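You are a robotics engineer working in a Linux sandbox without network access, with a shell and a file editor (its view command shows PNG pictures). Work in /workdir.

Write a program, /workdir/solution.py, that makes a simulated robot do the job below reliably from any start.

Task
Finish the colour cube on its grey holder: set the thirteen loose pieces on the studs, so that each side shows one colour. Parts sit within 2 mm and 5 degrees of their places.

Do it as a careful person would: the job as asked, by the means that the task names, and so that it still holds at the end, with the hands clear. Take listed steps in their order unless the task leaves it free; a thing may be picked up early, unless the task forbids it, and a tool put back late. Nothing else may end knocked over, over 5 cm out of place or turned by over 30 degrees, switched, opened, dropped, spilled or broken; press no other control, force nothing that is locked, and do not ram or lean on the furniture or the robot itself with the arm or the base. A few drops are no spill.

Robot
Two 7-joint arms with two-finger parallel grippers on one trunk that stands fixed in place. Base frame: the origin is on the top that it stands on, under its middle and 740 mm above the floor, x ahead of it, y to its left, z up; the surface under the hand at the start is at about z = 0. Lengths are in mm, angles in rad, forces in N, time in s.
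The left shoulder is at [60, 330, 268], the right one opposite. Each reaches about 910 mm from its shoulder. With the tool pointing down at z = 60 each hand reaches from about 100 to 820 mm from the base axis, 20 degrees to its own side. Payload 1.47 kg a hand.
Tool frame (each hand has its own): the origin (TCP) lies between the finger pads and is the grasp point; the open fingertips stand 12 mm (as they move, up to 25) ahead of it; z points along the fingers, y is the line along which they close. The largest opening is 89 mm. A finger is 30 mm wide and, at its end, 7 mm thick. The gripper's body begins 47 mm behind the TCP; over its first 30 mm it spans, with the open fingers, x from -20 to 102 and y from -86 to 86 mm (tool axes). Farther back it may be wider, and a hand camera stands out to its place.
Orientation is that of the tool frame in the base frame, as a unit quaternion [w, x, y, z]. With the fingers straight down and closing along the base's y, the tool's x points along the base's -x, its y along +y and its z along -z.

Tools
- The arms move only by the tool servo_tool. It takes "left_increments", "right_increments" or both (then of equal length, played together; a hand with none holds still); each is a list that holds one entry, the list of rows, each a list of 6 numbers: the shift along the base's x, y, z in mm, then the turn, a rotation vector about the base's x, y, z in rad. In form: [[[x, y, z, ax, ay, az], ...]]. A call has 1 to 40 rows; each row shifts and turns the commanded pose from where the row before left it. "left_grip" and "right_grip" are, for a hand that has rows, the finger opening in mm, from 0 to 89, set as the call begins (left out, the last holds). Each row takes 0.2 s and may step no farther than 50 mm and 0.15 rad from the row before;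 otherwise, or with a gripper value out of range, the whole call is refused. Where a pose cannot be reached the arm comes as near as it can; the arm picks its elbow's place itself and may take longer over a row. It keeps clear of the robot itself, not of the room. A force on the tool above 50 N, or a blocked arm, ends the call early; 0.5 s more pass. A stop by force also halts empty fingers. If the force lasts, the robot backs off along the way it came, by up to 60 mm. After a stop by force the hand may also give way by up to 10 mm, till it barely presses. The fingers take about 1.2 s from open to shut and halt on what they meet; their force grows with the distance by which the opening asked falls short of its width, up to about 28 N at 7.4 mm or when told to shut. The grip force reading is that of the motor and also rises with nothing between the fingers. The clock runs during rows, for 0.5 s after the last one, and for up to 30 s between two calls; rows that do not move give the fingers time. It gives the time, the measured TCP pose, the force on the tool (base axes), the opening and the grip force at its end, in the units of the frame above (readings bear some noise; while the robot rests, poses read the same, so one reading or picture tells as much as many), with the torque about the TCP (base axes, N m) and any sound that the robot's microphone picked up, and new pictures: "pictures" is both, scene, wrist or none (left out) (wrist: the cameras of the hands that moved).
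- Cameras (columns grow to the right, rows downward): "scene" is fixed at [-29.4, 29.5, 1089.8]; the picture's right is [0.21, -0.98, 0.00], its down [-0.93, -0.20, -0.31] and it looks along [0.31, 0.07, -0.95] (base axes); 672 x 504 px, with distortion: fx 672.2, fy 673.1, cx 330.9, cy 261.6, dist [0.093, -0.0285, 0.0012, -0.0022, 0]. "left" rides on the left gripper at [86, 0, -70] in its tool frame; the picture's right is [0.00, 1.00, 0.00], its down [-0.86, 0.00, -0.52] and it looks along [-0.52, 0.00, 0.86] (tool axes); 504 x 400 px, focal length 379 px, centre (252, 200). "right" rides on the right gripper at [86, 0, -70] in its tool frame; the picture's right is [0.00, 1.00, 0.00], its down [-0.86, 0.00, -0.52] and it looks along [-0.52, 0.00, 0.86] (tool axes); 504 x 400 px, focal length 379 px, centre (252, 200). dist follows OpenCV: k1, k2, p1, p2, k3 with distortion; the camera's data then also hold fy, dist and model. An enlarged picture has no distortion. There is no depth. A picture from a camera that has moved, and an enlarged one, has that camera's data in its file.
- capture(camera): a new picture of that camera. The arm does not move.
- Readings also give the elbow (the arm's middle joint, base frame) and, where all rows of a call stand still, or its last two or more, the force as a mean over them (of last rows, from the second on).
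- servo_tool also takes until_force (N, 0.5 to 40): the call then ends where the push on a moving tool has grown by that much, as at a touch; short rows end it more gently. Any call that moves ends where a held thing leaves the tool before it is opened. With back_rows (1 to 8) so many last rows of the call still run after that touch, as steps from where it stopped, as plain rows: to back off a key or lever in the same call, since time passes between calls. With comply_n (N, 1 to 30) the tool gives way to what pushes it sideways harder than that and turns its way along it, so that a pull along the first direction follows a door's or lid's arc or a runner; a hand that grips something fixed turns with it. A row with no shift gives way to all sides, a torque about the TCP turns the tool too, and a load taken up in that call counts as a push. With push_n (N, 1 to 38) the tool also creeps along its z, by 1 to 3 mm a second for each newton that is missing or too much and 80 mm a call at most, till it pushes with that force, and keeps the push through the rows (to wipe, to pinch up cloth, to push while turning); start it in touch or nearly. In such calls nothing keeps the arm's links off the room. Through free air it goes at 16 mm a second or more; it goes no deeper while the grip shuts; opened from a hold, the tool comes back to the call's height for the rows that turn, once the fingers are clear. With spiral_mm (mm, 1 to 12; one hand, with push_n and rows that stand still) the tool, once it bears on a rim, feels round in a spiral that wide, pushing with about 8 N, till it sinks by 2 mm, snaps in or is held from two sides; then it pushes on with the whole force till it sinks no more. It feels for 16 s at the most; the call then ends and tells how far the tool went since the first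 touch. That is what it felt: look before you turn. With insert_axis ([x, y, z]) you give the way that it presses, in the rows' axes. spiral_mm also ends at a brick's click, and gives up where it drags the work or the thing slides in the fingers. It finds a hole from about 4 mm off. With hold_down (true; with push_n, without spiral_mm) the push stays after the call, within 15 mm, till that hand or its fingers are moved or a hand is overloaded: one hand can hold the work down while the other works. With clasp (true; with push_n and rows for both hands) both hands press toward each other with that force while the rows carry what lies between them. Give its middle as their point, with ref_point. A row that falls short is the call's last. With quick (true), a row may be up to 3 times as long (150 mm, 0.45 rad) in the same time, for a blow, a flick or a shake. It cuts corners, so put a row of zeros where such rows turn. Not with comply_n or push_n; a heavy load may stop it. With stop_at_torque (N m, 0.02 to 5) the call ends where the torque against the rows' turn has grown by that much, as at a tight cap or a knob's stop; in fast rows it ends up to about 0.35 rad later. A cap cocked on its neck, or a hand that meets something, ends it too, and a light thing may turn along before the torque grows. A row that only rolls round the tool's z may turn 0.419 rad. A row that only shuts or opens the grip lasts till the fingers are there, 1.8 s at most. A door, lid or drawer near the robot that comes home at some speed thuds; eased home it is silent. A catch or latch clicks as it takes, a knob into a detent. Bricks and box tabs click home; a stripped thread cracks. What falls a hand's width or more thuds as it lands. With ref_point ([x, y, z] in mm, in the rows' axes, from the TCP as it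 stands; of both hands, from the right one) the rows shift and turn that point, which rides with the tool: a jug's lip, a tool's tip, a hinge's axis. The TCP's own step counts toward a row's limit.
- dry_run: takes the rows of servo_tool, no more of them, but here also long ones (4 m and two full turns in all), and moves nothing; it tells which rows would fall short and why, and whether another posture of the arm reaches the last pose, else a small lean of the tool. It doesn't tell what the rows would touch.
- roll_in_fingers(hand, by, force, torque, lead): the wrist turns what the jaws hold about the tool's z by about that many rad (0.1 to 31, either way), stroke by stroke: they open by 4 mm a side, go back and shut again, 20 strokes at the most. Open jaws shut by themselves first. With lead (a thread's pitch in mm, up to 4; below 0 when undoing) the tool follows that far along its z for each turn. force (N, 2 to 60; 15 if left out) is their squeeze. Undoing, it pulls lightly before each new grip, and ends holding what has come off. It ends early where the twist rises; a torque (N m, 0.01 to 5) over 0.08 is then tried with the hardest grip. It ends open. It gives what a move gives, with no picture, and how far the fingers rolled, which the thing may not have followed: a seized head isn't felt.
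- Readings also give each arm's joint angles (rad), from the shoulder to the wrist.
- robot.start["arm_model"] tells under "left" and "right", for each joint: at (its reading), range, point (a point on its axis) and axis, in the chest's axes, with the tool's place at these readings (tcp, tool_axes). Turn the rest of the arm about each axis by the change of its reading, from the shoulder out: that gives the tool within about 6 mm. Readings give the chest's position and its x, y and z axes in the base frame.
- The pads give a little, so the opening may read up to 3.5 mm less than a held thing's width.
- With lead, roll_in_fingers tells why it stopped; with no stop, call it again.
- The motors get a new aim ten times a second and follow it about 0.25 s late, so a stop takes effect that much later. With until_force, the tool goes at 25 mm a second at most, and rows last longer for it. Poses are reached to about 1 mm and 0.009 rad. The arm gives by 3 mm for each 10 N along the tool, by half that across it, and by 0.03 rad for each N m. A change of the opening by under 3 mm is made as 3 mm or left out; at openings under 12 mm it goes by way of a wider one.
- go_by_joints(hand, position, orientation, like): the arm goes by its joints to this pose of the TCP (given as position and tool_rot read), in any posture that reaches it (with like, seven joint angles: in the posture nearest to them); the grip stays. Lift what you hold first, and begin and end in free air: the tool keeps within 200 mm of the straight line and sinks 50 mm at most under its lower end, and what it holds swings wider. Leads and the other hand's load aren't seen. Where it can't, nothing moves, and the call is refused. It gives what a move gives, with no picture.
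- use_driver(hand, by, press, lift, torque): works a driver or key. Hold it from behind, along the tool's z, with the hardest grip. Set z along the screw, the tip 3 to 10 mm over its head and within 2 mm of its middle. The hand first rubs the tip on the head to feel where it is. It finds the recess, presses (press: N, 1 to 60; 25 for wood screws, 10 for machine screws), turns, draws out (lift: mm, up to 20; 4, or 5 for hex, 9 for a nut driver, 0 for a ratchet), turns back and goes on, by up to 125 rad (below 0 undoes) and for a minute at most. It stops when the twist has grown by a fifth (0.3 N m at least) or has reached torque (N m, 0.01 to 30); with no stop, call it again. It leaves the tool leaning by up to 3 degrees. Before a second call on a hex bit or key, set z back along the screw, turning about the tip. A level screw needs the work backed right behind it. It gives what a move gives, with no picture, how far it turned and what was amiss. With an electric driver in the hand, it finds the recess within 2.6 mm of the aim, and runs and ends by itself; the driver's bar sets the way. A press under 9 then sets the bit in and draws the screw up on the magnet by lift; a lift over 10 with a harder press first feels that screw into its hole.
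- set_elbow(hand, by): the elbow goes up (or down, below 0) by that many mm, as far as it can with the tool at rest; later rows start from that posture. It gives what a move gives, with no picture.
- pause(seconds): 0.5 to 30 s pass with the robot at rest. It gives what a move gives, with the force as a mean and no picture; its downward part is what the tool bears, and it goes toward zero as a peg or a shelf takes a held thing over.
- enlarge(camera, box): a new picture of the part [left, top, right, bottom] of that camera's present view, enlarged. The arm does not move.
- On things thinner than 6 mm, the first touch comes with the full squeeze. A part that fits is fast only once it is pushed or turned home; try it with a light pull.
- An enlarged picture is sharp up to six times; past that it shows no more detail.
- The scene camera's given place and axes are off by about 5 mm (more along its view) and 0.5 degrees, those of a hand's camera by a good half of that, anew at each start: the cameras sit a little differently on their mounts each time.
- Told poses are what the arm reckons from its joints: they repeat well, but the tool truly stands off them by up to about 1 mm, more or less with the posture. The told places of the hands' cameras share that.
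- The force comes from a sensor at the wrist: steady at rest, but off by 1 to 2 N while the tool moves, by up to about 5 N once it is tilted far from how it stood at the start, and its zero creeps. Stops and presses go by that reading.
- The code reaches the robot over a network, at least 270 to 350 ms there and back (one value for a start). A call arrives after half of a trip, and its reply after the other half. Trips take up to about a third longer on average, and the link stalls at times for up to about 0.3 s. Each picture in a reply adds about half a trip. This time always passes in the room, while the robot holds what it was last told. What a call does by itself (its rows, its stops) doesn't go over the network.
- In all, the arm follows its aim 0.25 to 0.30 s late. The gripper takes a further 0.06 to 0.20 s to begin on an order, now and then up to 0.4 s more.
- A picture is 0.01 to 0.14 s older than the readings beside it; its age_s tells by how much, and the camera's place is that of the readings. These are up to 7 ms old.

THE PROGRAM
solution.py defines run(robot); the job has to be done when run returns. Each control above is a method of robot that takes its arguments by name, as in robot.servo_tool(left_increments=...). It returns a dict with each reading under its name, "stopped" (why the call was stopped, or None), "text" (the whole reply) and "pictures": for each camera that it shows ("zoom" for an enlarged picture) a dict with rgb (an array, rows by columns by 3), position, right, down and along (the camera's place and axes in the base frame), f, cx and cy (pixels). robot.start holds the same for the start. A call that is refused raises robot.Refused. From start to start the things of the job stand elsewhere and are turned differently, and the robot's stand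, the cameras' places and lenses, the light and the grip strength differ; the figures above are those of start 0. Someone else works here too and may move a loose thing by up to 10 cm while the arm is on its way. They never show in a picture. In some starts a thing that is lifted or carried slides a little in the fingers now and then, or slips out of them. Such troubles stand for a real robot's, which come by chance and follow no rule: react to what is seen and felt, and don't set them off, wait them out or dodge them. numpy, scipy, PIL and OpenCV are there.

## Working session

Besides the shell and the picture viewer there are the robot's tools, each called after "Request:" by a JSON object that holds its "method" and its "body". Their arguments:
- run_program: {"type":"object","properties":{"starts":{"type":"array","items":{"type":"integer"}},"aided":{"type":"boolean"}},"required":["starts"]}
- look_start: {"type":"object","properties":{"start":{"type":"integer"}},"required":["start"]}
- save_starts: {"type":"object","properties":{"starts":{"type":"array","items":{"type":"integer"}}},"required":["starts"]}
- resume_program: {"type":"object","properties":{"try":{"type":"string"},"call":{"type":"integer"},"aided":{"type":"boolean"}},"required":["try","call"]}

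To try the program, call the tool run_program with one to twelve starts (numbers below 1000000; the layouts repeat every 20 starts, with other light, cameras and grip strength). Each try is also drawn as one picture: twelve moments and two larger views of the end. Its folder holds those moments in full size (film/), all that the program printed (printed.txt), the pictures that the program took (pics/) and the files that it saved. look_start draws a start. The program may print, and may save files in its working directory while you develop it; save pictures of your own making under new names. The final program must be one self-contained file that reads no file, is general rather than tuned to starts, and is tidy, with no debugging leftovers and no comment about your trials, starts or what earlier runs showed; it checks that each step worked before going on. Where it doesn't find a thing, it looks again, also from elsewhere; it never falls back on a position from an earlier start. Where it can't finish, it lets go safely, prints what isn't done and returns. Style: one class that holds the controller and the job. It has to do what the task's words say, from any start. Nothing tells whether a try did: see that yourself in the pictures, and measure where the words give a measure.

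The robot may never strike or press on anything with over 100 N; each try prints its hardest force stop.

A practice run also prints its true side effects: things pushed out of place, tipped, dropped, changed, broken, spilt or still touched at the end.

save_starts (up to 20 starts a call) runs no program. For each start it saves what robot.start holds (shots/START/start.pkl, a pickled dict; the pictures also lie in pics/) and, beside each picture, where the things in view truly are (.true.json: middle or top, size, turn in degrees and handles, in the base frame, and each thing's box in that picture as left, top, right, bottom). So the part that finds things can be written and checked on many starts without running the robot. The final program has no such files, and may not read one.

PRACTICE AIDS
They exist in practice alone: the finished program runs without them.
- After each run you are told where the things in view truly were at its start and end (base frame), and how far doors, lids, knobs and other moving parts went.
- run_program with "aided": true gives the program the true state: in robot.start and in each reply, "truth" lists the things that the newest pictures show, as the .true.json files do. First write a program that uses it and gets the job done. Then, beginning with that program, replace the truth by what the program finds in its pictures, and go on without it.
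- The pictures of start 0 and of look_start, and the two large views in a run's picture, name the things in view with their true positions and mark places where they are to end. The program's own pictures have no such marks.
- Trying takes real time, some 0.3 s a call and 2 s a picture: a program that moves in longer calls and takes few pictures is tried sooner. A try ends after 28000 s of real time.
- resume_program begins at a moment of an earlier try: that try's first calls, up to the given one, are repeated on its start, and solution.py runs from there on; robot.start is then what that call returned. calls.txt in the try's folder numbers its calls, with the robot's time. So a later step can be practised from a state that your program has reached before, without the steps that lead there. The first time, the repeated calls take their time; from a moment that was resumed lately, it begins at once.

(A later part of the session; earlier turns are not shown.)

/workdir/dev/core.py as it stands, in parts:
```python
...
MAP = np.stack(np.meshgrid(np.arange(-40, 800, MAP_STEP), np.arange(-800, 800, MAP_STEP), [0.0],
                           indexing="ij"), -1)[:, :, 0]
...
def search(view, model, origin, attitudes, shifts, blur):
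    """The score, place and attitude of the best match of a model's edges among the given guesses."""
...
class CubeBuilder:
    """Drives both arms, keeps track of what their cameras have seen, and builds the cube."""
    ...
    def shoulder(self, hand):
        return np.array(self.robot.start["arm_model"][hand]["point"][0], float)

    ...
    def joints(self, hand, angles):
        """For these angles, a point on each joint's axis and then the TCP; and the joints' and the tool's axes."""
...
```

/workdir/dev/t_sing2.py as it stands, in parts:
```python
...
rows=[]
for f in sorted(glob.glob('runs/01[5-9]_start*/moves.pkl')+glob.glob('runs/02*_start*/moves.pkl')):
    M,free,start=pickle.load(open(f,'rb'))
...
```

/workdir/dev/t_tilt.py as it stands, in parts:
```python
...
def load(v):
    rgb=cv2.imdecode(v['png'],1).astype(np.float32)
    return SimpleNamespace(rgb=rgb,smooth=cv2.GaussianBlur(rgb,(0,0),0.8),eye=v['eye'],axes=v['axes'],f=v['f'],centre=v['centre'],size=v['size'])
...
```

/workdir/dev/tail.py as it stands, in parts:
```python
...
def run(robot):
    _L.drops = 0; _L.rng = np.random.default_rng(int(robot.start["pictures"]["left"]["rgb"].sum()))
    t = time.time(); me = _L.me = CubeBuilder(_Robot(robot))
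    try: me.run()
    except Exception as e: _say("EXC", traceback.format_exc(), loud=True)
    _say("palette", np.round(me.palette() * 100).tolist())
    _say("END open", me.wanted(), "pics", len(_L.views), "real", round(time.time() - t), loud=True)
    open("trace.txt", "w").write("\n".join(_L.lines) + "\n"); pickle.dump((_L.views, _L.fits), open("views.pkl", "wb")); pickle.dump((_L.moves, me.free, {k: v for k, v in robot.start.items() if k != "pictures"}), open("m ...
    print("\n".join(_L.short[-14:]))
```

```bash
cd /workdir && awk -F'[][ ]' '$2>=436 && $2<=456' runs/021_start202/trace.txt | cut -c1-230; echo; awk -F'[][ ]' '$2>=226 && $2<=241' runs/021_start211/trace.txt | cut -c1-230; echo;  awk -F'[][ ]' '$2>=530 && $2<=562' runs/021_start203/trace.txt | grep -v observed | cut -c1-200
```

```text
[436 902]    wall 660.0
[436 902] observed 13 known 12 of 13 chance 1.41
[437 908]    swing/survey/advance left [290.2, 201.7, 279.4] o 88.8 F [-0.5, -0.1, 0.0]  
[438 908]    wall 660.0
[438 908] observed 13 known 12 of 13 chance 1.39
[439 911]    swing/survey/advance left [369.7, 201.7, 279.3] o 88.8 F [-0.5, -0.2, 0.4]  
[440 911]    wall 660.0
[441 911]   examine [501.4 243.4  12.5] NONE q 0.5 edge [-82.4 -34.4  -0.5] yaw -166.0 tilt 0
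[441 911] observed 13 known 12 of 13 chance 1.39
[442 919]    swing/park/use left [359.9, 331.0, 360.1] o 88.8 F [-0.3, -0.4, 0.3]  
[443 922]    swing/survey/advance right [528.3, -199.7, 279.7] o 88.8 F [0.4, 0.3, 0.5]  
[444 922]    wall 660.0
[444 922] observed 13 known 12 of 13 chance 1.38
[446 934]    move/travel/pick right [438.9, 15.7, 79.7] o 34.8 F [0.4, 0.4, 0.3]  
[447 934]   examine [435.  17.  12.] [437.1  15.6  12.5] ,,..,BB,UUU, 1.0 edge [-0.1  0.4 -0.5] yaw -112.0 tilt 0
[447 934] pick (None, 'right', 0, (0, 0)) [438.7  15.5  34. ] False [-4.  0. 22.] 0
[449 948]    move/travel/pick right [436.8, 15.8, 87.0] o 34.8 F [0.0, 0.2, 0.6]  
[450 948]   examine [437.1  15.6  12.5] [436.6  15.3  12.6] ,,..,BB,UUUU, 0.76 edge [ 0.4  0.7 -0.6] yaw -112.0 tilt 0
[450 948] pick (None, 'right', 2, (0, 0)) [437.1  15.6  41.5] False [ 0.  0. 29.] 0
[451 956]    move/swing/park right [436.1, 15.4, 225.4] o 34.8 F [0.1, 0.3, 0.0]  
[452 960]    swing/park/use right [360.3, -330.2, 360.5] o 34.8 F [0.2, 0.5, 0.1]  
[454 965]    move/travel/pick left [440.9, 13.7, 79.7] o 35.2 F [-0.4, -0.7, 0.3]  
[455 965]   examine [436.6  15.3  12.6] [437.   14.7  12.9] ,,..,BBB,UUUUU, 1.0 edge [-0.   1.3 -0.9] yaw -112.0 tilt 0
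[455 965] pick (None, 'left', 0, (0, 0)) [440.3  13.8  34.6] False [-4.  0. 22.] 0

[226 414]   examine [ 423.1 -165.9   12.8] [ 423.1 -165.5   13. ] ..,.,.,T,BBBBB, 0.83 stud [-1.1 -3.5 -1. ] yaw -7.0 tilt 90
[226 414] pick ((1, -1, 1), 'right', 4, (0.35, 0.35)) [ 421.4 -154.8   39.7] False [ 0.  0. 29.] 0.3
[228 425]    move/travel/pick right [419.0, -137.7, 75.2] o 34.8 F [-0.3, -0.3, -0.1]  
[229 425]   examine [ 423.1 -165.5   13. ] [ 423.  -165.4   12.1] ...,.,.,T,BBBBBB, 0.81 stud [-1.  -3.6 -0.1] yaw -7.0 tilt 90
[230 427]    move/pick/handle right [419.7, -145.3, 53.3] o 34.8 F [-0.3, -0.4, 0.1]  
[231 429]    move/pick/handle right [421.3, -146.7, 47.7] o 34.8 F [-0.3, -0.6, 0.1] stopped in row 3 (right hand): the force on the tool changed by as much as was asked; the  
[232 430]    move/pick/handle right [417.5, -139.4, 74.0] o 34.8 F [-0.2, -0.6, 0.0]  
[233 430]   examine [ 423.  -165.4   12.1] [ 423.3 -165.7   12.1] ....,.,.,T,BBBBBBB, 0.81 stud [-1.3 -3.3 -0.1] yaw -7.0 tilt 90
[233 430] pick ((1, -1, 1), 'right', 5, (-0.35, -0.35)) [ 421.  -154.4   32.3] False [-4.  0. 22.] 0.3
[235 435]    move/travel/pick right [417.7, -134.1, 79.4] o 34.8 F [-0.3, -0.1, 0.1]  
[236 435]   examine [ 423.3 -165.7   12.1] [ 423.5 -165.9   12.3] .....,.,.,T,BBBBBBBB, 0.83 stud [-1.5 -3.1 -0.3] yaw -7.0 tilt 90
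[237 437]    move/pick/handle right [419.4, -145.5, 59.7] o 34.8 F [-0.2, -0.4, -0.1]  
[238 439]    move/pick/handle right [420.7, -154.3, 46.4] o 34.8 F [-0.4, -0.3, -0.1] stopped in row 5 (right hand): the force on the tool changed by as much as was asked; the  
[239 440]    move/pick/handle right [418.1, -133.2, 78.2] o 34.8 F [-0.2, -0.6, 0.3]  
[240 440]   examine [ 423.5 -165.9   12.3] [ 422.8 -164.7   11.9] ......,.,.,T,BBBBBBBBB, 0.76 stud [-0.8 -4.3  0.1] yaw -7.0 tilt 90
[240 440] pick ((1, -1, 1), 'right', 5, (-0.55, -0.55)) [ 421.8 -157.2   39.7] False [ 7.  0. 28.] 0.3

[530 993]    move/travel/pick right [412.3, -24.0, 79.0] o 34.6 F [0.1, -0.6, 0.5]  
[531 993]   examine [408.9 -24.5  12.1] [411.6 -28.   12.6] ..,.,K,P,UUUU, 0.72 corn [ 0.4 -1.  -0.6] yaw 25.0 tilt 0
[532 995]    move/pick/handle right [414.2, -27.4, 56.8] o 34.6 F [0.2, -0.6, 0.2]  
[533 997]    move/pick/handle right [414.2, -27.3, 34.1] o 34.6 F [0.3, -1.1, 0.1]  
[534 999]    grip/pick/handle right [414.0, -27.2, 35.3] o 29.9 F [0.4, -1.1, 0.4]  
[535 1001]    grip/pick/handle right [414.0, -27.2, 35.3] o 34.9 F [0.4, -1.1, 0.1]  
[536 1002]    move/pick/handle right [414.2, -27.2, 79.3] o 34.9 F [0.3, -0.8, -0.1]  
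[537 1002]   examine [411.6 -28.   12.6] NONE q 0.67 corn [ 0.4 -0.  -0.6] yaw 24.0 tilt 0
[537 1002] pick ((-1, 1, 2), 'right', 3, (0, 0)) [412.9 -24.2  34.1] False [-4.  0. 22.] -0.3
[538 1006]    move/swing/survey right [414.0, -27.1, 225.8] o 34.9 F [0.2, -0.6, -0.3]  
[539 1009]    swing/survey/advance right [417.9, 71.0, 280.4] o 34.9 F [0.5, -1.1, 0.3]  
[540 1011]    grip/survey/advance right [417.9, 70.7, 280.3] o 88.9 F [0.5, -0.9, 0.0]  
[541 1011]    wall 600.0
[542 1011]   examine [411.5 -27.9  12.5] [411.5 -27.5  12.3] ,.,,,U, 0.94 corn [ 0.5 -0.5 -0.3] yaw 24.0 tilt 0
[543 1019]    swing/survey/advance right [337.8, -329.3, 280.1] o 88.9 F [0.5, -0.8, 0.2]  
[544 1019]    wall 600.0
[545 1019]   examine [411.5 -27.5  12.3] [410.3 -25.8  12.1] ,.,K,P,UU, 0.98 corn [ 1.7 -2.2 -0.1] yaw 24.0 tilt 0
[546 1028]    swing/park/use right [360.4, -329.2, 359.9] o 88.9 F [0.1, -0.9, -0.1]  
[548 1034]    move/travel/pick left [414.5, -25.6, 79.3] o 35.3 F [0.1, 0.4, 0.7]  
[549 1034]   examine [410.3 -25.8  12.1] [412.7 -28.4  12.5] .,.,K,P,UUU, 0.88 corn [-0.7  0.4 -0.5] yaw 24.0 tilt 0
[550 1037]    move/pick/handle left [416.5, -28.1, 56.4] o 35.3 F [-0.2, 0.4, 0.4]  
[551 1039]    move/pick/handle left [416.9, -27.6, 34.1] o 35.3 F [0.0, 0.5, 0.4]  
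[552 1041]    grip/pick/handle left [417.0, -27.7, 34.4] o 29.9 F [-0.1, 0.6, 0.9]  
[553 1043]    grip/pick/handle left [417.0, -27.7, 34.4] o 34.9 F [-0.1, 0.3, 0.5]  
[554 1044]    move/pick/handle left [415.7, -27.9, 79.7] o 34.9 F [0.0, 0.3, 0.2]  
[555 1044]   examine [412.7 -28.4  12.5] [412.4 -28.7  12.6] ..,.,K,P,UUUU, 0.6 corn [-0.4 -0.3 -0.6] yaw 23.0 tilt 0
[555 1044] pick ((-1, 1, 2), 'left', 3, (0, 0)) [414.2 -25.2  34.1] False [-4.  0. 22.] -0.3
[557 1051]    move/travel/pick left [436.2, -18.9, 82.2] o 34.9 F [-0.3, 0.5, 0.0]  
[558 1051]   examine [412.4 -28.7  12.6] NONE q 0.91 corn [-0.4 -0.3 -0.6] yaw 23.0 tilt 0
[558 1051] pick ((-1, 1, 2), 'left', 3, (-0.35, -0.35)) [421.6 -24.8  39.8] False [ 0.  0. 29.] 0
[559 1054]    move/swing/survey left [435.3, -18.8, 224.7] o 34.9 F [-0.3, 0.6, -0.2]  
[560 1057]    swing/survey/advance left [499.8, -89.5, 279.9] o 34.9 F [-0.2, 0.5, 0.4]  
[561 1059]    grip/survey/advance left [499.4, -89.6, 279.8] o 88.9 F [0.1, 0.6, 0.4]  
[562 1059]    wall 600.0
```

```bash
cd /workdir && cat > dev/t_upper.py <<'E'
import pickle,glob,numpy as np,sys,re
sys.path.insert(0,'dev')
from core import *
np.set_printoptions(precision=2,suppress=True,linewidth=200)
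U=[];W=[]
for f in sorted(glob.glob('runs/01[5-9]_start*/moves.pkl')+glob.glob('runs/02*_start*/moves.pkl')):
    M,free,start=pickle.load(open(f,'rb'))
    me=CubeBuilder.__new__(CubeBuilder); me.robot=SimpleNamespace(start=start)
    cy=float(re.search(r'cal right \[\s*\S+\s+(\S+)',open(f.replace('moves.pkl','trace.txt')).read()).group(1))
    wall=MAP[0, free[0].sum(0) > 10, 1].max()
    bu=bw=None
    for m in M:
        if m['hand']!='left': continue
        a=np.array(m['after']); p,ax=me.joints('left',a)
        up=p[0]+((p[3]-p[0])@ax[2])*ax[2]
        r=(round(up[1]-cy),round(up[1]-wall),f.split('/')[1],m['n'],m['who'][:3],np.round(m['pos']),a)
        if bu is None or r[0]>bu[0]: bu=r
        r=(round(p[4:7,1].max()-cy),round(p[4:7,1].max()-wall),f.split('/')[1],m['n'],m['who'][:3],np.round(m['pos']),p[4:7,1])
        if bw is None or r[0]>bw[0]: bw=r
    U.append(bu);W.append(bw)
for r in sorted(U,key=lambda r:-r[0])[:14]: print(*r)
print()
for r in sorted(W,key=lambda r:-r[0])[:8]: print(*r)
print(np.array(start['arm_model']['left']['point']))
E
python3 dev/t_upper.py
```

```text
598 -9 021_start211 425 ['swing', 'travel', 'pick'] [ 45. 163. 224.] [ 1.74 -0.81  0.06  2.68 -0.08  1.6   2.67]
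597 -13 015_start1 876 ['move', 'swing', 'survey'] [276.  58. 224.] [ 1.15 -0.63  0.25  2.88 -1.23  0.94  2.11]
512 -93 017_start1 481 ['swing', 'survey', 'advance'] [180. -30. 280.] [ 0.76 -0.37  0.42  2.23  0.15  1.26 -2.02]
507 -106 019_start31 421 ['move', 'swing', 'travel'] [ 64. 174. 225.] [ 0.74 -0.63  0.26  2.62  0.37  1.81 -2.86]
506 -110 015_start15 220 ['swing', 'survey', 'advance'] [208.  19. 280.] [ 1.11 -0.46  0.01  2.33  0.    1.27 -2.02]
506 -104 018_start25 85 ['swing', 'survey', 'advance'] [179.  70. 280.] [ 1.15 -0.67  0.    2.48 -0.    1.34 -2.  ]
505 -106 019_start51 393 ['move', 'swing', 'travel'] [ 66. 173. 225.] [ 0.75 -0.62  0.25  2.62  0.36  1.81 -2.86]
504 -107 017_start11 490 ['move', 'swing', 'travel'] [ 65. 174. 225.] [ 0.74 -0.62  0.26  2.62  0.36  1.81 -2.86]
504 -112 020_start119 331 ['swing', 'travel', 'pick'] [147. 258. 225.] [ 1.16 -0.92  0.03  2.76 -0.2   1.8  -0.43]
504 -106 021_start212 324 ['swing', 'survey', 'advance'] [179.  70. 279.] [ 1.11 -0.67  0.03  2.48  0.01  1.34 -0.44]
503 -104 017_start19 473 ['swing', 'travel', 'pick'] [146. 256. 225.] [ 1.17 -0.92  0.04  2.76 -0.2   1.8  -0.43]
503 -108 018_start32 114 ['swing', 'survey', 'advance'] [179.  71. 280.] [ 1.08 -0.68  0.05  2.48  0.03  1.34  1.89]
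498 -116 019_start49 353 ['swing', 'travel', 'pick'] [ 78. -66. 225.] [ 0.55 -0.39  0.89  2.29  0.33  1.13  0.25]
497 -117 019_start29 396 ['swing', 'travel', 'pick'] [ 76. -68. 225.] [ 0.54 -0.38  0.89  2.28  0.33  1.13  0.27]

550 -70 021_start202 784 ['move', 'set_down', 'handle'] [336. 424.  43.] [590.28 590.28 547.18]
483 -120 021_start213 143 ['move', 'swing', 'travel'] [353. 229. 225.] [423.87 423.87 353.74]
479 -130 021_start212 167 ['move', 'swing', 'travel'] [344. 276. 225.] [469.64 469.64 405.29]
468 -140 020_start102 1 ['move', 'prepare', 'build'] [418. 508. 292.] [473.44 473.44 508.06]
452 -155 018_start50 326 ['move', 'travel', 'pick'] [238. 415.  76.] [492.75 492.75 492.33]
450 -160 015_start1 170 ['move', 'travel', 'pick'] [359. 332. 358.] [340.21 340.21 330.33]
446 -163 017_start0 220 ['move', 'swing', 'travel'] [387. 364. 225.] [536.94 536.94 474.92]
442 -172 019_start61 161 ['swing', 'park', 'use'] [360. 331. 360.] [321.86 321.86 331.59]
[[ 60.  330.    0. ]
 [ 60.  330.    0. ]
 [-82.7 451.4 225.3]
 [-41.1 443.  256.2]
 [284.7 326.5 316.1]
 [284.7 326.5 316.1]
 [354.5 297.1 218.9]]
```

```bash
cd /workdir && cat -n dev/core.py | sed -n 1,480p
```

```text
     1	"""Finishes the colour cube: finds the loose pieces, reads their stickers and sets each on its stud.
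     2	
     3	Lengths are in mm and angles in rad. A tool pose is [x, y, z, yaw, lean]: without lean the fingers
     4	point straight down, and a positive lean raises the side on which the camera rides.
     5	A box is (centre, axes, half sizes). A cell is a place in the cube, as (x, y, layer).
     6	"""
     7	import itertools
     8	from collections import Counter
     9	from contextlib import suppress
    10	from types import SimpleNamespace
    11	
    12	import cv2
    13	import numpy as np
    14	from scipy.ndimage import maximum_filter1d
    15	from scipy.optimize import least_squares, linear_sum_assignment
    16	from scipy.spatial.transform import Rotation
    17	
    18	HANDS = ("left", "right")
    19	UP = np.array([0.0, 0.0, 1.0])
    20	FACES = np.array([[1, 0, 0], [0, 1, 0], [-1, 0, 0], [0, -1, 0], [0, 0, 1], [0, 0, -1]], float)
    21	TOP, BLANK = 4, 5
    22	QUARTER = np.pi / 2
    23	EDGES = [(a, b, np.cross(a, b)) for a, b in itertools.combinations(FACES, 2) if a @ b == 0]
    24	CUBE_TURNS = Rotation.create_group("O").as_matrix().round()
    25	
    26	# The kit.
    27	HALF = np.array([12.2, 12.2, 12.5])
    28	PITCH, DECK, STUD, HOLDER, EAR = 25.0, 18.0, 8.0, 54.0, 77.0
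    29	BEVEL, STICKER, STICKER_CORNER = 1.3, 10.38, 4.0
    30	GIVEN = [(x, y, layer) for layer in (0, 1) for x in (-1, 0, 1) for y in (-1, 0, 1) if not (layer and x and y)]
    31	ORDER = [(1, 1, 1), (1, -1, 1), (-1, -1, 1), (-1, 1, 1), (0, 0, 2), (1, 0, 2), (-1, 0, 2), (0, 1, 2), (0, -1, 2),
    32	         (1, 1, 2), (1, -1, 2), (-1, -1, 2), (-1, 1, 2)]
    33	
    34	# The hand and its moves.
    35	TIP, WRIST = 25.0, 247.0
    36	GRIP_DEPTH = 7.5
    37	WIDE, READY, LET_GO, SQUEEZE = 89, 35, 27.5, 10
    38	CARRY_HEIGHT, TRAVEL_HEIGHT, SWING_HEIGHT, SURVEY_HEIGHT = 85.0, 145.0, 225.0, 280.0
    39	MAX_TWIST = 2.8
    40	SWIVELS = (0.0, -0.4, 0.4, -0.8, 0.8, -1.2, 1.2)
    41	# Leans at taking and at setting down; where they differ, the piece is rolled onto its next face.
    42	LEANS = [(0, 0), (-0.35, -0.35), (0.35, 0.35), (-0.55, -0.55), (0.7, 0.7),
    43	         (-0.35, 0.87), (0, 1.08), (0.87, -0.35), (0.72, -0.35)]
    44	# Where a piece may sit in the tool's frame while it is only being moved, from the firmest grip to the most sparing.
    45	HOLDS = np.array([[-4, 0, 22], [0, 0, 29], [-7, 0, 28], [7, 0, 28], [0, 0, 32]], float)
    46	
    47	# Pictures. A contrast weighs the red, green and blue by which the inner side of an edge exceeds the outer.
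    48	# A shade is the logarithm of brightness, of blue against red, and of green against both.
    49	SHADE = np.array([[1 / 3, 1 / 3, 1 / 3], [-1, 0, 1], [-0.75, 1.5, -0.75]])
    50	BODY_CONTRAST = np.array([-0.9, 0.0, 1.6])
    51	BRIGHTER = np.array([0.2, 0.5, 0.3])
    52	ANY_CONTRAST = np.zeros(3)
    53	MAP_STEP = 4.0
    54	MAP = np.stack(np.meshgrid(np.arange(-40, 800, MAP_STEP), np.arange(-800, 800, MAP_STEP), [0.0],
    55	                           indexing="ij"), -1)[:, :, 0]
    56	COARSE = np.s_[3::6, 3::6]
    57	
    58	
    59	def turn(x=0.0, y=0.0, z=0.0):
    60	    return Rotation.from_rotvec([x, y, z]).as_matrix()
    61	
    62	
    63	def turn_between(first, second):
    64	    return Rotation.from_matrix(second @ first.T).as_rotvec()
    65	
    66	
    67	def wrap(angle):
    68	    return (angle + np.pi) % (2 * np.pi) - np.pi
    69	
    70	
    71	def heading(vector):
    72	    return np.arctan2(vector[1], vector[0])
    73	
    74	
    75	def unit(vector):
    76	    return vector / np.linalg.norm(vector, axis=-1, keepdims=True)
    77	
    78	
    79	def apart(first, second):
    80	    """Horizontal distance."""
    81	    return np.linalg.norm(np.asarray(first)[..., :2] - np.asarray(second)[..., :2], axis=-1)
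    82	
    83	
    84	def grid(radius, step, axes=np.eye(3)[:2]):
    85	    ticks = np.arange(-int(radius / step), int(radius / step) + 1) * step
    86	    return np.array(list(itertools.product(ticks, repeat=len(axes)))) @ axes
    87	
    88	
    89	def tool_axes(pose):
    90	    return turn(z=pose[3]) @ turn(y=pose[4]) @ np.diag([-1.0, 1.0, -1.0])
    91	
    92	
    93	def at_height(pose, height):
    94	    return np.array([pose[0], pose[1], height, pose[3], pose[4]])
    95	
    96	
    97	def shifted(pose, offset):
    98	    return pose + np.r_[offset, 0, 0]
    99	
   100	
   101	def nearest_cube_turn(axes):
   102	    return CUBE_TURNS[np.argmax((CUBE_TURNS * axes).sum((1, 2)))]
   103	
   104	
   105	def cell_centre(origin, axes, cell):
   106	    return origin + axes @ (np.array(cell) * PITCH + (DECK + HALF[2]) * UP)
   107	
   108	
   109	def stickers_of(cell):
   110	    """The faces of a cell that lie on a coloured side of the cube."""
   111	    return [face for face in range(5) if FACES[face] @ cell == (2 if face == TOP else 1)]
   112	
   113	
   114	def hand_boxes(position, axes, opening):
   115	    """The fingers, their linkage, the camera bracket and the wrist."""
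   116	    tip = np.interp(opening, [0, 20, 40, 60, 89], [24.6, 25.4, 24.4, 21.3, 12.4])
   117	    parts = [([0, side * (opening / 2 + thick), tip - back - 40], [wide, thick, 40])
   118	             for side in (-1, 1) for wide, thick, back in ((15, 4, 0), (16, 8, 15), (20, 21, 35))]
   119	    parts += [([52, 0, -72], [52, 25, 25]), ([0, 0, -140], [45, 45, 63])]
   120	    return [(position + axes @ centre, axes, np.array(half, float)) for centre, half in parts]
   121	
   122	
   123	def box_points(boxes):
   124	    lattice = grid(1, 0.25, np.eye(3))
   125	    shell = lattice[np.abs(lattice).max(1) == 1]
   126	    return np.concatenate([centre + (shell * half) @ axes.T for centre, axes, half in boxes])
   127	
   128	
   129	def box_distance(points, boxes):
   130	    gaps = [np.abs((points - centre) @ axes) - half for centre, axes, half in boxes]
   131	    return np.min([np.linalg.norm(np.maximum(gap, 0), axis=-1) + np.minimum(gap.max(-1), 0) for gap in gaps], 0)
   132	
   133	
   134	def blocked(eye, points, boxes, length=1.0):
   135	    """Whether the rays to the points meet a box within `length` times their own length."""
   136	    hit = np.zeros(len(points), bool)
   137	    for centre, axes, half in boxes:
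   138	        start, step = (eye - centre) @ axes, (points - eye) @ axes + 1e-9
   139	        a, b = (-half - start) / step, (half - start) / step
   140	        near, far = np.minimum(a, b).max(1), np.maximum(a, b).min(1)
   141	        hit |= (near < far) & (near < length) & (far > 0)
   142	    return hit
   143	
   144	
   145	def project(view, points):
   146	    local = (points - view.eye) @ view.axes
   147	    return view.f * local[..., :2] / np.maximum(local[..., 2:], 1.0) + view.centre
   148	
   149	
   150	def pixels_per_mm(view, point):
   151	    return view.f / max((point - view.eye) @ view.axes[:, 2], 1.0)
   152	
   153	
   154	def visible(view, points, screens=(), margin=3):
   155	    pixels = project(view, points)
   156	    seen = ((pixels >= margin) & (pixels <= view.size - 1 - margin)).all(-1)
   157	    seen[seen] = ~blocked(view.eye, points[seen], screens)
   158	    return seen
   159	
   160	
   161	def sample(image, pixels):
   162	    flat = pixels.reshape(-1, 2).astype(np.float32)
   163	    padded = np.resize(flat, (len(flat) // 1024 + 1, 1024, 2))
   164	    values = cv2.remap(image, padded, None, cv2.INTER_LINEAR, borderMode=cv2.BORDER_REPLICATE)
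   165	    return values.reshape(-1, *image.shape[2:])[:len(flat)].reshape(*pixels.shape[:-1], *image.shape[2:])
   166	
   167	
   168	def shade(rgb):
   169	    return np.log(rgb + 5) @ SHADE.T
   170	
   171	
   172	def contrast_of(colour):
   173	    """The contrast that tells a sticker of this shade from its white rim, more by hue than by brightness."""
   174	    step = np.expm1(np.linalg.solve(SHADE, colour))
   175	    return unit(step - 0.8 * step.mean() - 1e-3)
   176	
   177	
   178	def off_table(view):
   179	    """0 where the picture shows bare wood, 1 where it shows anything else."""
   180	    tints = shade(view.smooth)[..., 1:]
   181	    wood = tints[(tints[..., 0] < -0.3) & (np.abs(tints[..., 1]) < 0.25)]
   182	    if len(wood) < 100:
   183	        return np.ones(tints.shape[:2], np.float32)
   184	    return np.clip(np.linalg.norm(tints - np.median(wood, 0), axis=-1) / 0.2 - 1, 0, 1).astype(np.float32)
   185	
   186	
   187	def ring_mean(values, seen, inner, outer):
   188	    """Mean of the seen values in a ring round each map point, and the share of the ring that was seen."""
   189	    radius = np.linalg.norm(grid(outer, MAP_STEP), axis=1)
   190	    kernel = ((radius >= inner) & (radius <= outer)).reshape(round(len(radius) ** 0.5), -1).astype(np.float32)
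   191	    weight = cv2.filter2D(seen.astype(np.float32), -1, kernel, borderType=cv2.BORDER_CONSTANT)
   192	    total = cv2.filter2D(values * seen, -1, kernel, borderType=cv2.BORDER_CONSTANT)
   193	    return total / np.maximum(weight, 0.5), weight / kernel.sum()
   194	
   195	
   196	def islands(view, screens, height, radius, ring):
   197	    """Middles of the patches of about this radius that are not wood but have wood round them, clearest first."""
   198	    points = MAP + height * UP
   199	    seen = visible(view, points, screens)
   200	    thing = sample(off_table(view), project(view, points))
   201	    core, core_seen = ring_mean(thing, seen, 0, radius)
   202	    around, around_seen = ring_mean(thing, seen, *ring)
   203	    score = (core - around) * (core > 0.5) * (core_seen > 0.95) * (around_seen > 0.4)
   204	    peaks = (score > 0.3) & (score == cv2.dilate(score, np.ones((9, 9))))
   205	    found = []
   206	    for point in points[peaks][np.argsort(-score[peaks])]:
   207	        if all(apart(point, other) > 1.3 * radius for other in found):
   208	            found.append(point)
   209	    return found
   210	
   211	
   212	def edge_rows(*columns):
   213	    """Edge samples; each has a point, a tangent, an outward direction and a contrast."""
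   214	    return np.stack(np.broadcast_arrays(*columns), 1)
   215	
   216	
   217	def placed(edges, origin, axes):
   218	    edges = np.concatenate([np.zeros((0, 4, 3)), *edges])
   219	    edges[:, :3] = edges[:, :3] @ axes.T
   220	    edges[:, 0] += origin
   221	    return edges
   222	
   223	
   224	def face_axes(normal):
   225	    across = np.roll(normal, 1)
   226	    return across, np.cross(normal, across)
   227	
   228	
   229	def body_edges(eye, centre, axes, contrast=BODY_CONTRAST, half=HALF, creases=False):
   230	    """The outline of a bevelled block as seen from `eye`; with creases, also the near edges of its top."""
   231	    edges = []
   232	    for a, b, along in EDGES:
   233	        core = (a + b) * (half - BEVEL)
   234	        sight = (eye - centre) @ axes - core
   235	        line = core + np.linspace(-1, 1, 9)[:, None] * along * (half - 3)
   236	        if (sight @ a) * (sight @ b) < 0:
   237	            out = unit(np.cross(along, sight))
   238	            out *= np.sign(out @ (a + b))
   239	            edges.append(edge_rows(line + BEVEL * out, along, out, contrast))
   240	        elif creases and sight @ a > 0 and b[2] > 0:
   241	            edges.append(edge_rows(line + BEVEL * unit(a + b), along, a, BRIGHTER))
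   242	    return placed(edges, centre, axes)
   243	
   244	
   245	def sticker_edges(eye, centre, axes, faces, palette=None):
   246	    """The outlines of those stickers of a piece that face `eye`."""
   247	    edges = []
   248	    straight = STICKER - STICKER_CORNER
   249	    for face in faces:
   250	        middle = FACES[face] * (HALF + 0.1)
   251	        if unit((eye - centre) @ axes - middle) @ FACES[face] > 0.25:
   252	            contrast = -BRIGHTER if palette is None else contrast_of(palette[face])
   253	            u, v = face_axes(FACES[face])
   254	            for out, along in ((u, v), (v, -u), (-u, -v), (-v, u)):
   255	                line = middle + STICKER * out + np.linspace(-straight, straight, 6)[:, None] * along
   256	                corner = middle + straight * (out + along) + STICKER_CORNER * unit(out + along)
   257	                edges += [edge_rows(line, along, out, contrast),
   258	                          edge_rows(corner[None], unit(along - out), unit(out + along), contrast)]
   259	    return placed(edges, centre, axes)
   260	
   261	
   262	def clear_edges(view, edges, screens):
   263	    """The edges that are in the picture and neither behind one of the screens nor in front of it."""
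   264	    outline = edges[:, 3].sum(1) >= 0
   265	    backed = outline & blocked(view.eye, edges[:, 0] + edges[:, 2], screens, 9)
   266	    return edges[visible(view, edges[:, 0], screens) & ~backed]
   267	
   268	
   269	def cube_edges(view, cells, screens, origin, axes):
   270	    boxes = {cell: (cell_centre(origin, axes, cell), axes, HALF + 0.4) for cell in cells}
   271	    parts = []
   272	    for cell, (centre, _, _) in boxes.items():
   273	        edges = np.concatenate([body_edges(view.eye, centre, axes),
   274	                                sticker_edges(view.eye, centre, axes, stickers_of(cell))])
   275	        parts.append(clear_edges(view, edges, screens + [box for other, box in boxes.items() if other != cell]))
   276	    return np.concatenate(parts)
   277	
   278	
   279	def edge_pixels(view, edges):
   280	    """Where the edges lie in the picture, and their directions there: along and outward."""
   281	    pixels = project(view, edges[:, 0])
   282	    along = unit(project(view, edges[:, 0] + 0.1 * edges[:, 1]) - pixels)
   283	    normal = along[:, ::-1] * [1, -1]
   284	    outward = project(view, edges[:, 0] + 0.1 * edges[:, 2]) - pixels
   285	    return pixels, along, normal * np.sign((normal * outward).sum(1))[:, None]
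   286	
   287	
   288	def edge_strength(step, contrast):
   289	    return np.where(contrast.any(-1), (step * contrast).sum(-1), 0.6 * np.linalg.norm(step, axis=-1))
   290	
   291	
   292	def search(view, model, origin, attitudes, shifts, blur):
   293	    """The score, place and attitude of the best match of a model's edges among the given guesses."""
   294	    span = max(0.8, blur * pixels_per_mm(view, origin))
   295	    image = cv2.GaussianBlur(view.rgb, (0, 0), 0.7 * span)
   296	    best = (0.0, origin, attitudes[0])
   297	    for axes in attitudes:
   298	        edges = model(origin, axes)
   299	        if len(edges) < 12:
   300	            continue
   301	        normal = edge_pixels(view, edges)[2] * span
   302	        pixels = project(view, edges[:, 0] + shifts[:, None])
   303	        inner, outer = sample(image, pixels - normal), sample(image, pixels + normal)
   304	        score = np.tanh(4 * edge_strength(inner - outer, edges[:, 3]) / ((inner + outer).mean(-1) + 30)).mean(1)
   305	        if score.max() > best[0]:
   306	            best = (score.max(), origin + shifts[score.argmax()], axes)
   307	    return best
   308	
   309	
   310	def find_edges(view, edges, span):
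   311	    """Looks `span` mm to either side of each edge sample; gives the pixels found, their normals and which are good."""
   312	    pixels, along, normal = edge_pixels(view, edges)
   313	    scale = pixels_per_mm(view, edges[:, 0].mean(0))
   314	    count = int(np.ceil(max(1.5, span * scale) * 2)) + 2
   315	    offsets = np.arange(-count, count + 1) / 2
   316	    line = pixels[:, None] + offsets[:, None] * normal[:, None]
   317	    profile = np.mean([sample(view.smooth, line + k * scale * along[:, None]) for k in (-0.6, 0, 0.6)], 0)
   318	    slope = edge_strength(profile[:, :-2] - profile[:, 2:], edges[:, None, 3])
   319	    peak = (slope * np.exp(-0.5 * (offsets[1:-1] / offsets[-1]) ** 2))[:, 1:-1].argmax(1) + 1
   320	    before, top, after = (slope[np.arange(len(edges)), peak + k] for k in (-1, 0, 1))
   321	    shift = np.clip(0.5 * (before - after) / np.minimum(before - 2 * top + after, -1e-6), -1, 1)
   322	    good = (top > 1.0 + 0.025 * profile.mean((1, 2))) & (top >= np.maximum(before, after) - 0.1)
   323	    return pixels + (offsets[peak + 1] + shift / 2)[:, None] * normal, normal, good
   324	
   325	
   326	def tempered(errors):
   327	    """Errors for a least-squares fit in which the large ones count for little."""
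   328	    return np.sign(errors) * np.sqrt(np.log1p(errors ** 2))
   329	
   330	
   331	def refine(view, model, origin, axes, freedom, frame=np.eye(3)):
   332	    """Fits a model to the picture's edges, free to shift and turn about as far as `freedom` in the axes of `frame`.
   333	
   334	    Gives the share of the model's edges that the picture bears out, and the place and attitude.
   335	    """
   336	    def pose(x):
   337	        return origin + frame @ (x * freedom)[:3], turn(*frame @ (x * freedom)[3:]) @ axes
   338	
   339	    def errors(x, local, found, normal):
   340	        place, attitude = pose(x)
   341	        return ((project(view, local @ attitude.T + place) - found) * normal).sum(1)
   342	
   343	    def misfit(x, tolerance, *matches):
   344	        return np.r_[tempered(errors(x, *matches) / tolerance), x]
   345	
   346	    x, support = np.zeros(6), 0.0
   347	    scale = pixels_per_mm(view, origin)
   348	    for span in (2.0, 1.2, 0.8):
   349	        place, attitude = pose(x)
   350	        edges = model(place, attitude)
   351	        if len(edges) < 12:
   352	            return 0.0, place, attitude
   353	        found, normal, good = find_edges(view, edges, span)
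   354	        matches = (edges[good, 0] - place) @ attitude, found[good], normal[good]
   355	        x = least_squares(misfit, x, max_nfev=20, args=(max(0.4, 0.2 * span * scale), *matches)).x
   356	        support = np.sum(np.abs(errors(x, *matches)) < max(0.7, 0.45 * scale)) / len(edges)
   357	    return (support, *pose(x))
   358	
   359	
   360	def resting_height(tilt):
   361	    return (HALF[2] - BEVEL) * (np.cos(tilt) + abs(np.sin(tilt))) + BEVEL
   362	
   363	
   364	def fit_loose_piece(view, centre, screens, tilts=(0.0,)):
   365	    """Support, score, middle and axes of a piece that rests on the table near `centre`, at about one of these tilts."""
   366	    def outline(place, axes):
   367	        return clear_edges(view, body_edges(view.eye, place, axes), screens)
   368	
   369	    def marks(place, axes):
   370	        return clear_edges(view, np.concatenate([body_edges(view.eye, place, axes, creases=True),
   371	                                                 sticker_edges(view.eye, place, axes, [TOP])]), screens)
   372	
   373	    fits = []
   374	    for tilt, model in [(tilt, outline) for tilt in tilts] if any(tilts) else [(0.0, marks), (0.0, outline)]:
   375	        attitudes = [turn(z=QUARTER * k / 12) @ turn(x=tilt) for k in range(48 if tilt else 12)]
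   376	        score, place, axes = search(view, model, np.r_[centre[:2], resting_height(tilt)], attitudes, grid(12, 1.0), 0.7)
   377	        lean = 0.08 if tilt else 0.003
   378	        support, place, axes = refine(view, outline, place, axes, np.array([5, 5, 0.3, lean, lean, 0.3]))
   379	        fits.append((support * min(1, len(outline(place, axes)) / 36), score, place, axes))
   380	        if not 0.3 < fits[-1][0] < 0.8 and not tilt:
   381	            break
   382	    return max(fits, key=lambda fit: fit[0])
   383	
   384	
   385	def sticker_poses(view):
   386	    """For each patch that is shaped like a sticker, its middle and the two attitudes in which it would look so."""
   387	    square = STICKER * np.array([[-1, 1, 0], [1, 1, 0], [1, -1, 0], [-1, -1, 0]], float)
   388	    intrinsics = np.array([[view.f, 0, view.centre[0]], [0, view.f, view.centre[1]], [0, 0, 1]])
   389	    darkest, middles = view.smooth.min(-1), []
   390	    for level in np.geomspace(220, 12, 24):
   391	        for contour in cv2.findContours(np.uint8(darkest < level), cv2.RETR_LIST, cv2.CHAIN_APPROX_NONE)[0]:
   392	            moments = cv2.moments(contour)
   393	            area = moments["m00"]
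   394	            second = np.array([[moments["mu20"], moments["mu11"]], [moments["mu11"], moments["mu02"]]])
   395	            if not 120 < area < view.size.prod() / 8 or np.linalg.eigvalsh(second)[0] < 2 * area:
   396	                continue
   397	            middle = np.array([moments["m10"], moments["m01"]]) / area
   398	            spread = np.linalg.cholesky(second / area)
   399	            rim = np.linalg.solve(spread, (contour[:, 0] - middle).T).T @ [1, 1j]
   400	            diagonals = np.exp(1j * (np.angle((rim ** 4).sum()) / 4 + QUARTER * np.arange(4)))
   401	            sides = (rim[:, None] / diagonals / np.exp(0.5j * QUARTER)).real.max(1)
   402	            if sides.std() > 0.085 or any(apart(middle, other) < 3 for other in middles):
   403	                continue
   404	            corners = middle + 2.49 * np.c_[diagonals.real, diagonals.imag] @ spread.T
   405	            _, turns, places, _ = cv2.solvePnPGeneric(square, corners, intrinsics, None, flags=cv2.SOLVEPNP_IPPE_SQUARE)
   406	            middles.append(middle)
   407	            yield view.eye + view.axes @ places[0].ravel(), [view.axes @ turn(*angles.ravel()) for angles in turns]
   408	
   409	
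   410	def face_quality(view, centre, axes):
   411	    """How well each of a piece's five upper faces shows in a view, from 0 to 1."""
   412	    return np.clip((unit(view.eye - centre) @ axes @ FACES[:5].T - 0.28) / 0.2, 0, 1)
   413	
   414	
   415	def face_colour(view, centre, axes, face, screens):
   416	    """The shade of a face's sticker area against that of its white rim; None where it is hidden."""
   417	    def square(half):
   418	        ticks = np.linspace(-6, 6, 5)[:, None]
   419	        u, v = face_axes(FACES[face])
   420	        local = np.concatenate([half * out + ticks * along for out, along in ((u, v), (-u, v), (v, u), (-v, u))])
   421	        points = centre + (FACES[face] * HALF + local) @ axes.T
   422	        return sample(view.smooth, project(view, points[visible(view, points, screens)]))
   423	
   424	    sticker, rim = square(7.5), square(11.2)
   425	    if min(len(sticker), len(rim)) < 10:
   426	        return None
   427	    return shade(np.median(sticker, 0)) - shade(np.median(rim, 0))
   428	
   429	
   430	def colour_costs(colour, palette):
   431	    """How badly a colour matches each of the palette's, which glare or blur may have paled."""
   432	    strength = np.clip(palette @ colour / np.maximum((palette ** 2).sum(1), 1e-6), 0.5, 1.3)
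   433	    return np.minimum(((colour - strength[:, None] * palette) ** 2).sum(1) / (2 * 0.1 ** 2), 10.0)
   434	
   435	
   436	def sticker_layouts(cell):
   437	    """Each way in which the piece for a cell can lie: its attitude, and the colour on each face."""
   438	    layouts = {}
   439	    for attitude in CUBE_TURNS:
   440	        faces = (FACES @ attitude @ FACES.T).argmax(1)
   441	        layouts.setdefault(tuple(face if face in stickers_of(cell) else BLANK for face in faces), attitude)
   442	    return np.array(list(layouts.values())), np.array(list(layouts))
   443	
   444	
   445	class CubeBuilder:
   446	    """Drives both arms, keeps track of what their cameras have seen, and builds the cube."""
   447	
   448	    def __init__(self, robot):
   449	        self.robot = robot
   450	        self.state = robot.start
   451	        self.aim = {hand: self.tool(hand) for hand in HANDS}
   452	        self.lens = {hand: self.nominal_lens(hand) for hand in HANDS}
   453	        self.active = None
   454	        self.grasp = None
   455	        self.cube = {}
   456	        self.built = list(GIVEN)
   457	        self.pieces = []
   458	        self.layouts = {cell: sticker_layouts(cell) for cell in ORDER}
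   459	        self.colours = [[] for _ in range(5)]
   460	        self.free = np.zeros((2, *MAP.shape[:2]), bool)
   461	        self.chance = np.zeros(MAP[COARSE].shape[:2])
   462	        self.viewpoints = []
   463	        self.lost = False
   464	        self.tried = Counter()
   465	
   466	    # Arms
   467	
   468	    def tool(self, hand):
   469	        """The measured place and axes of a hand's tool."""
   470	        w, x, y, z = self.state[f"{hand}_tool_rot"]
   471	        return np.array(self.state[f"{hand}_position"], float), Rotation.from_quat([x, y, z, w]).as_matrix()
   472	
   473	    def pose(self, hand):
   474	        """The pose last commanded."""
   475	        position, axes = self.aim[hand]
   476	        yaw = heading(axes[:, 1]) - QUARTER
   477	        return np.r_[position, yaw, np.arcsin(np.clip(axes[2, 0], -1, 1))]
   478	
   479	    def opening(self, hand):
   480	        return self.state[f"{hand}_opening"]
```

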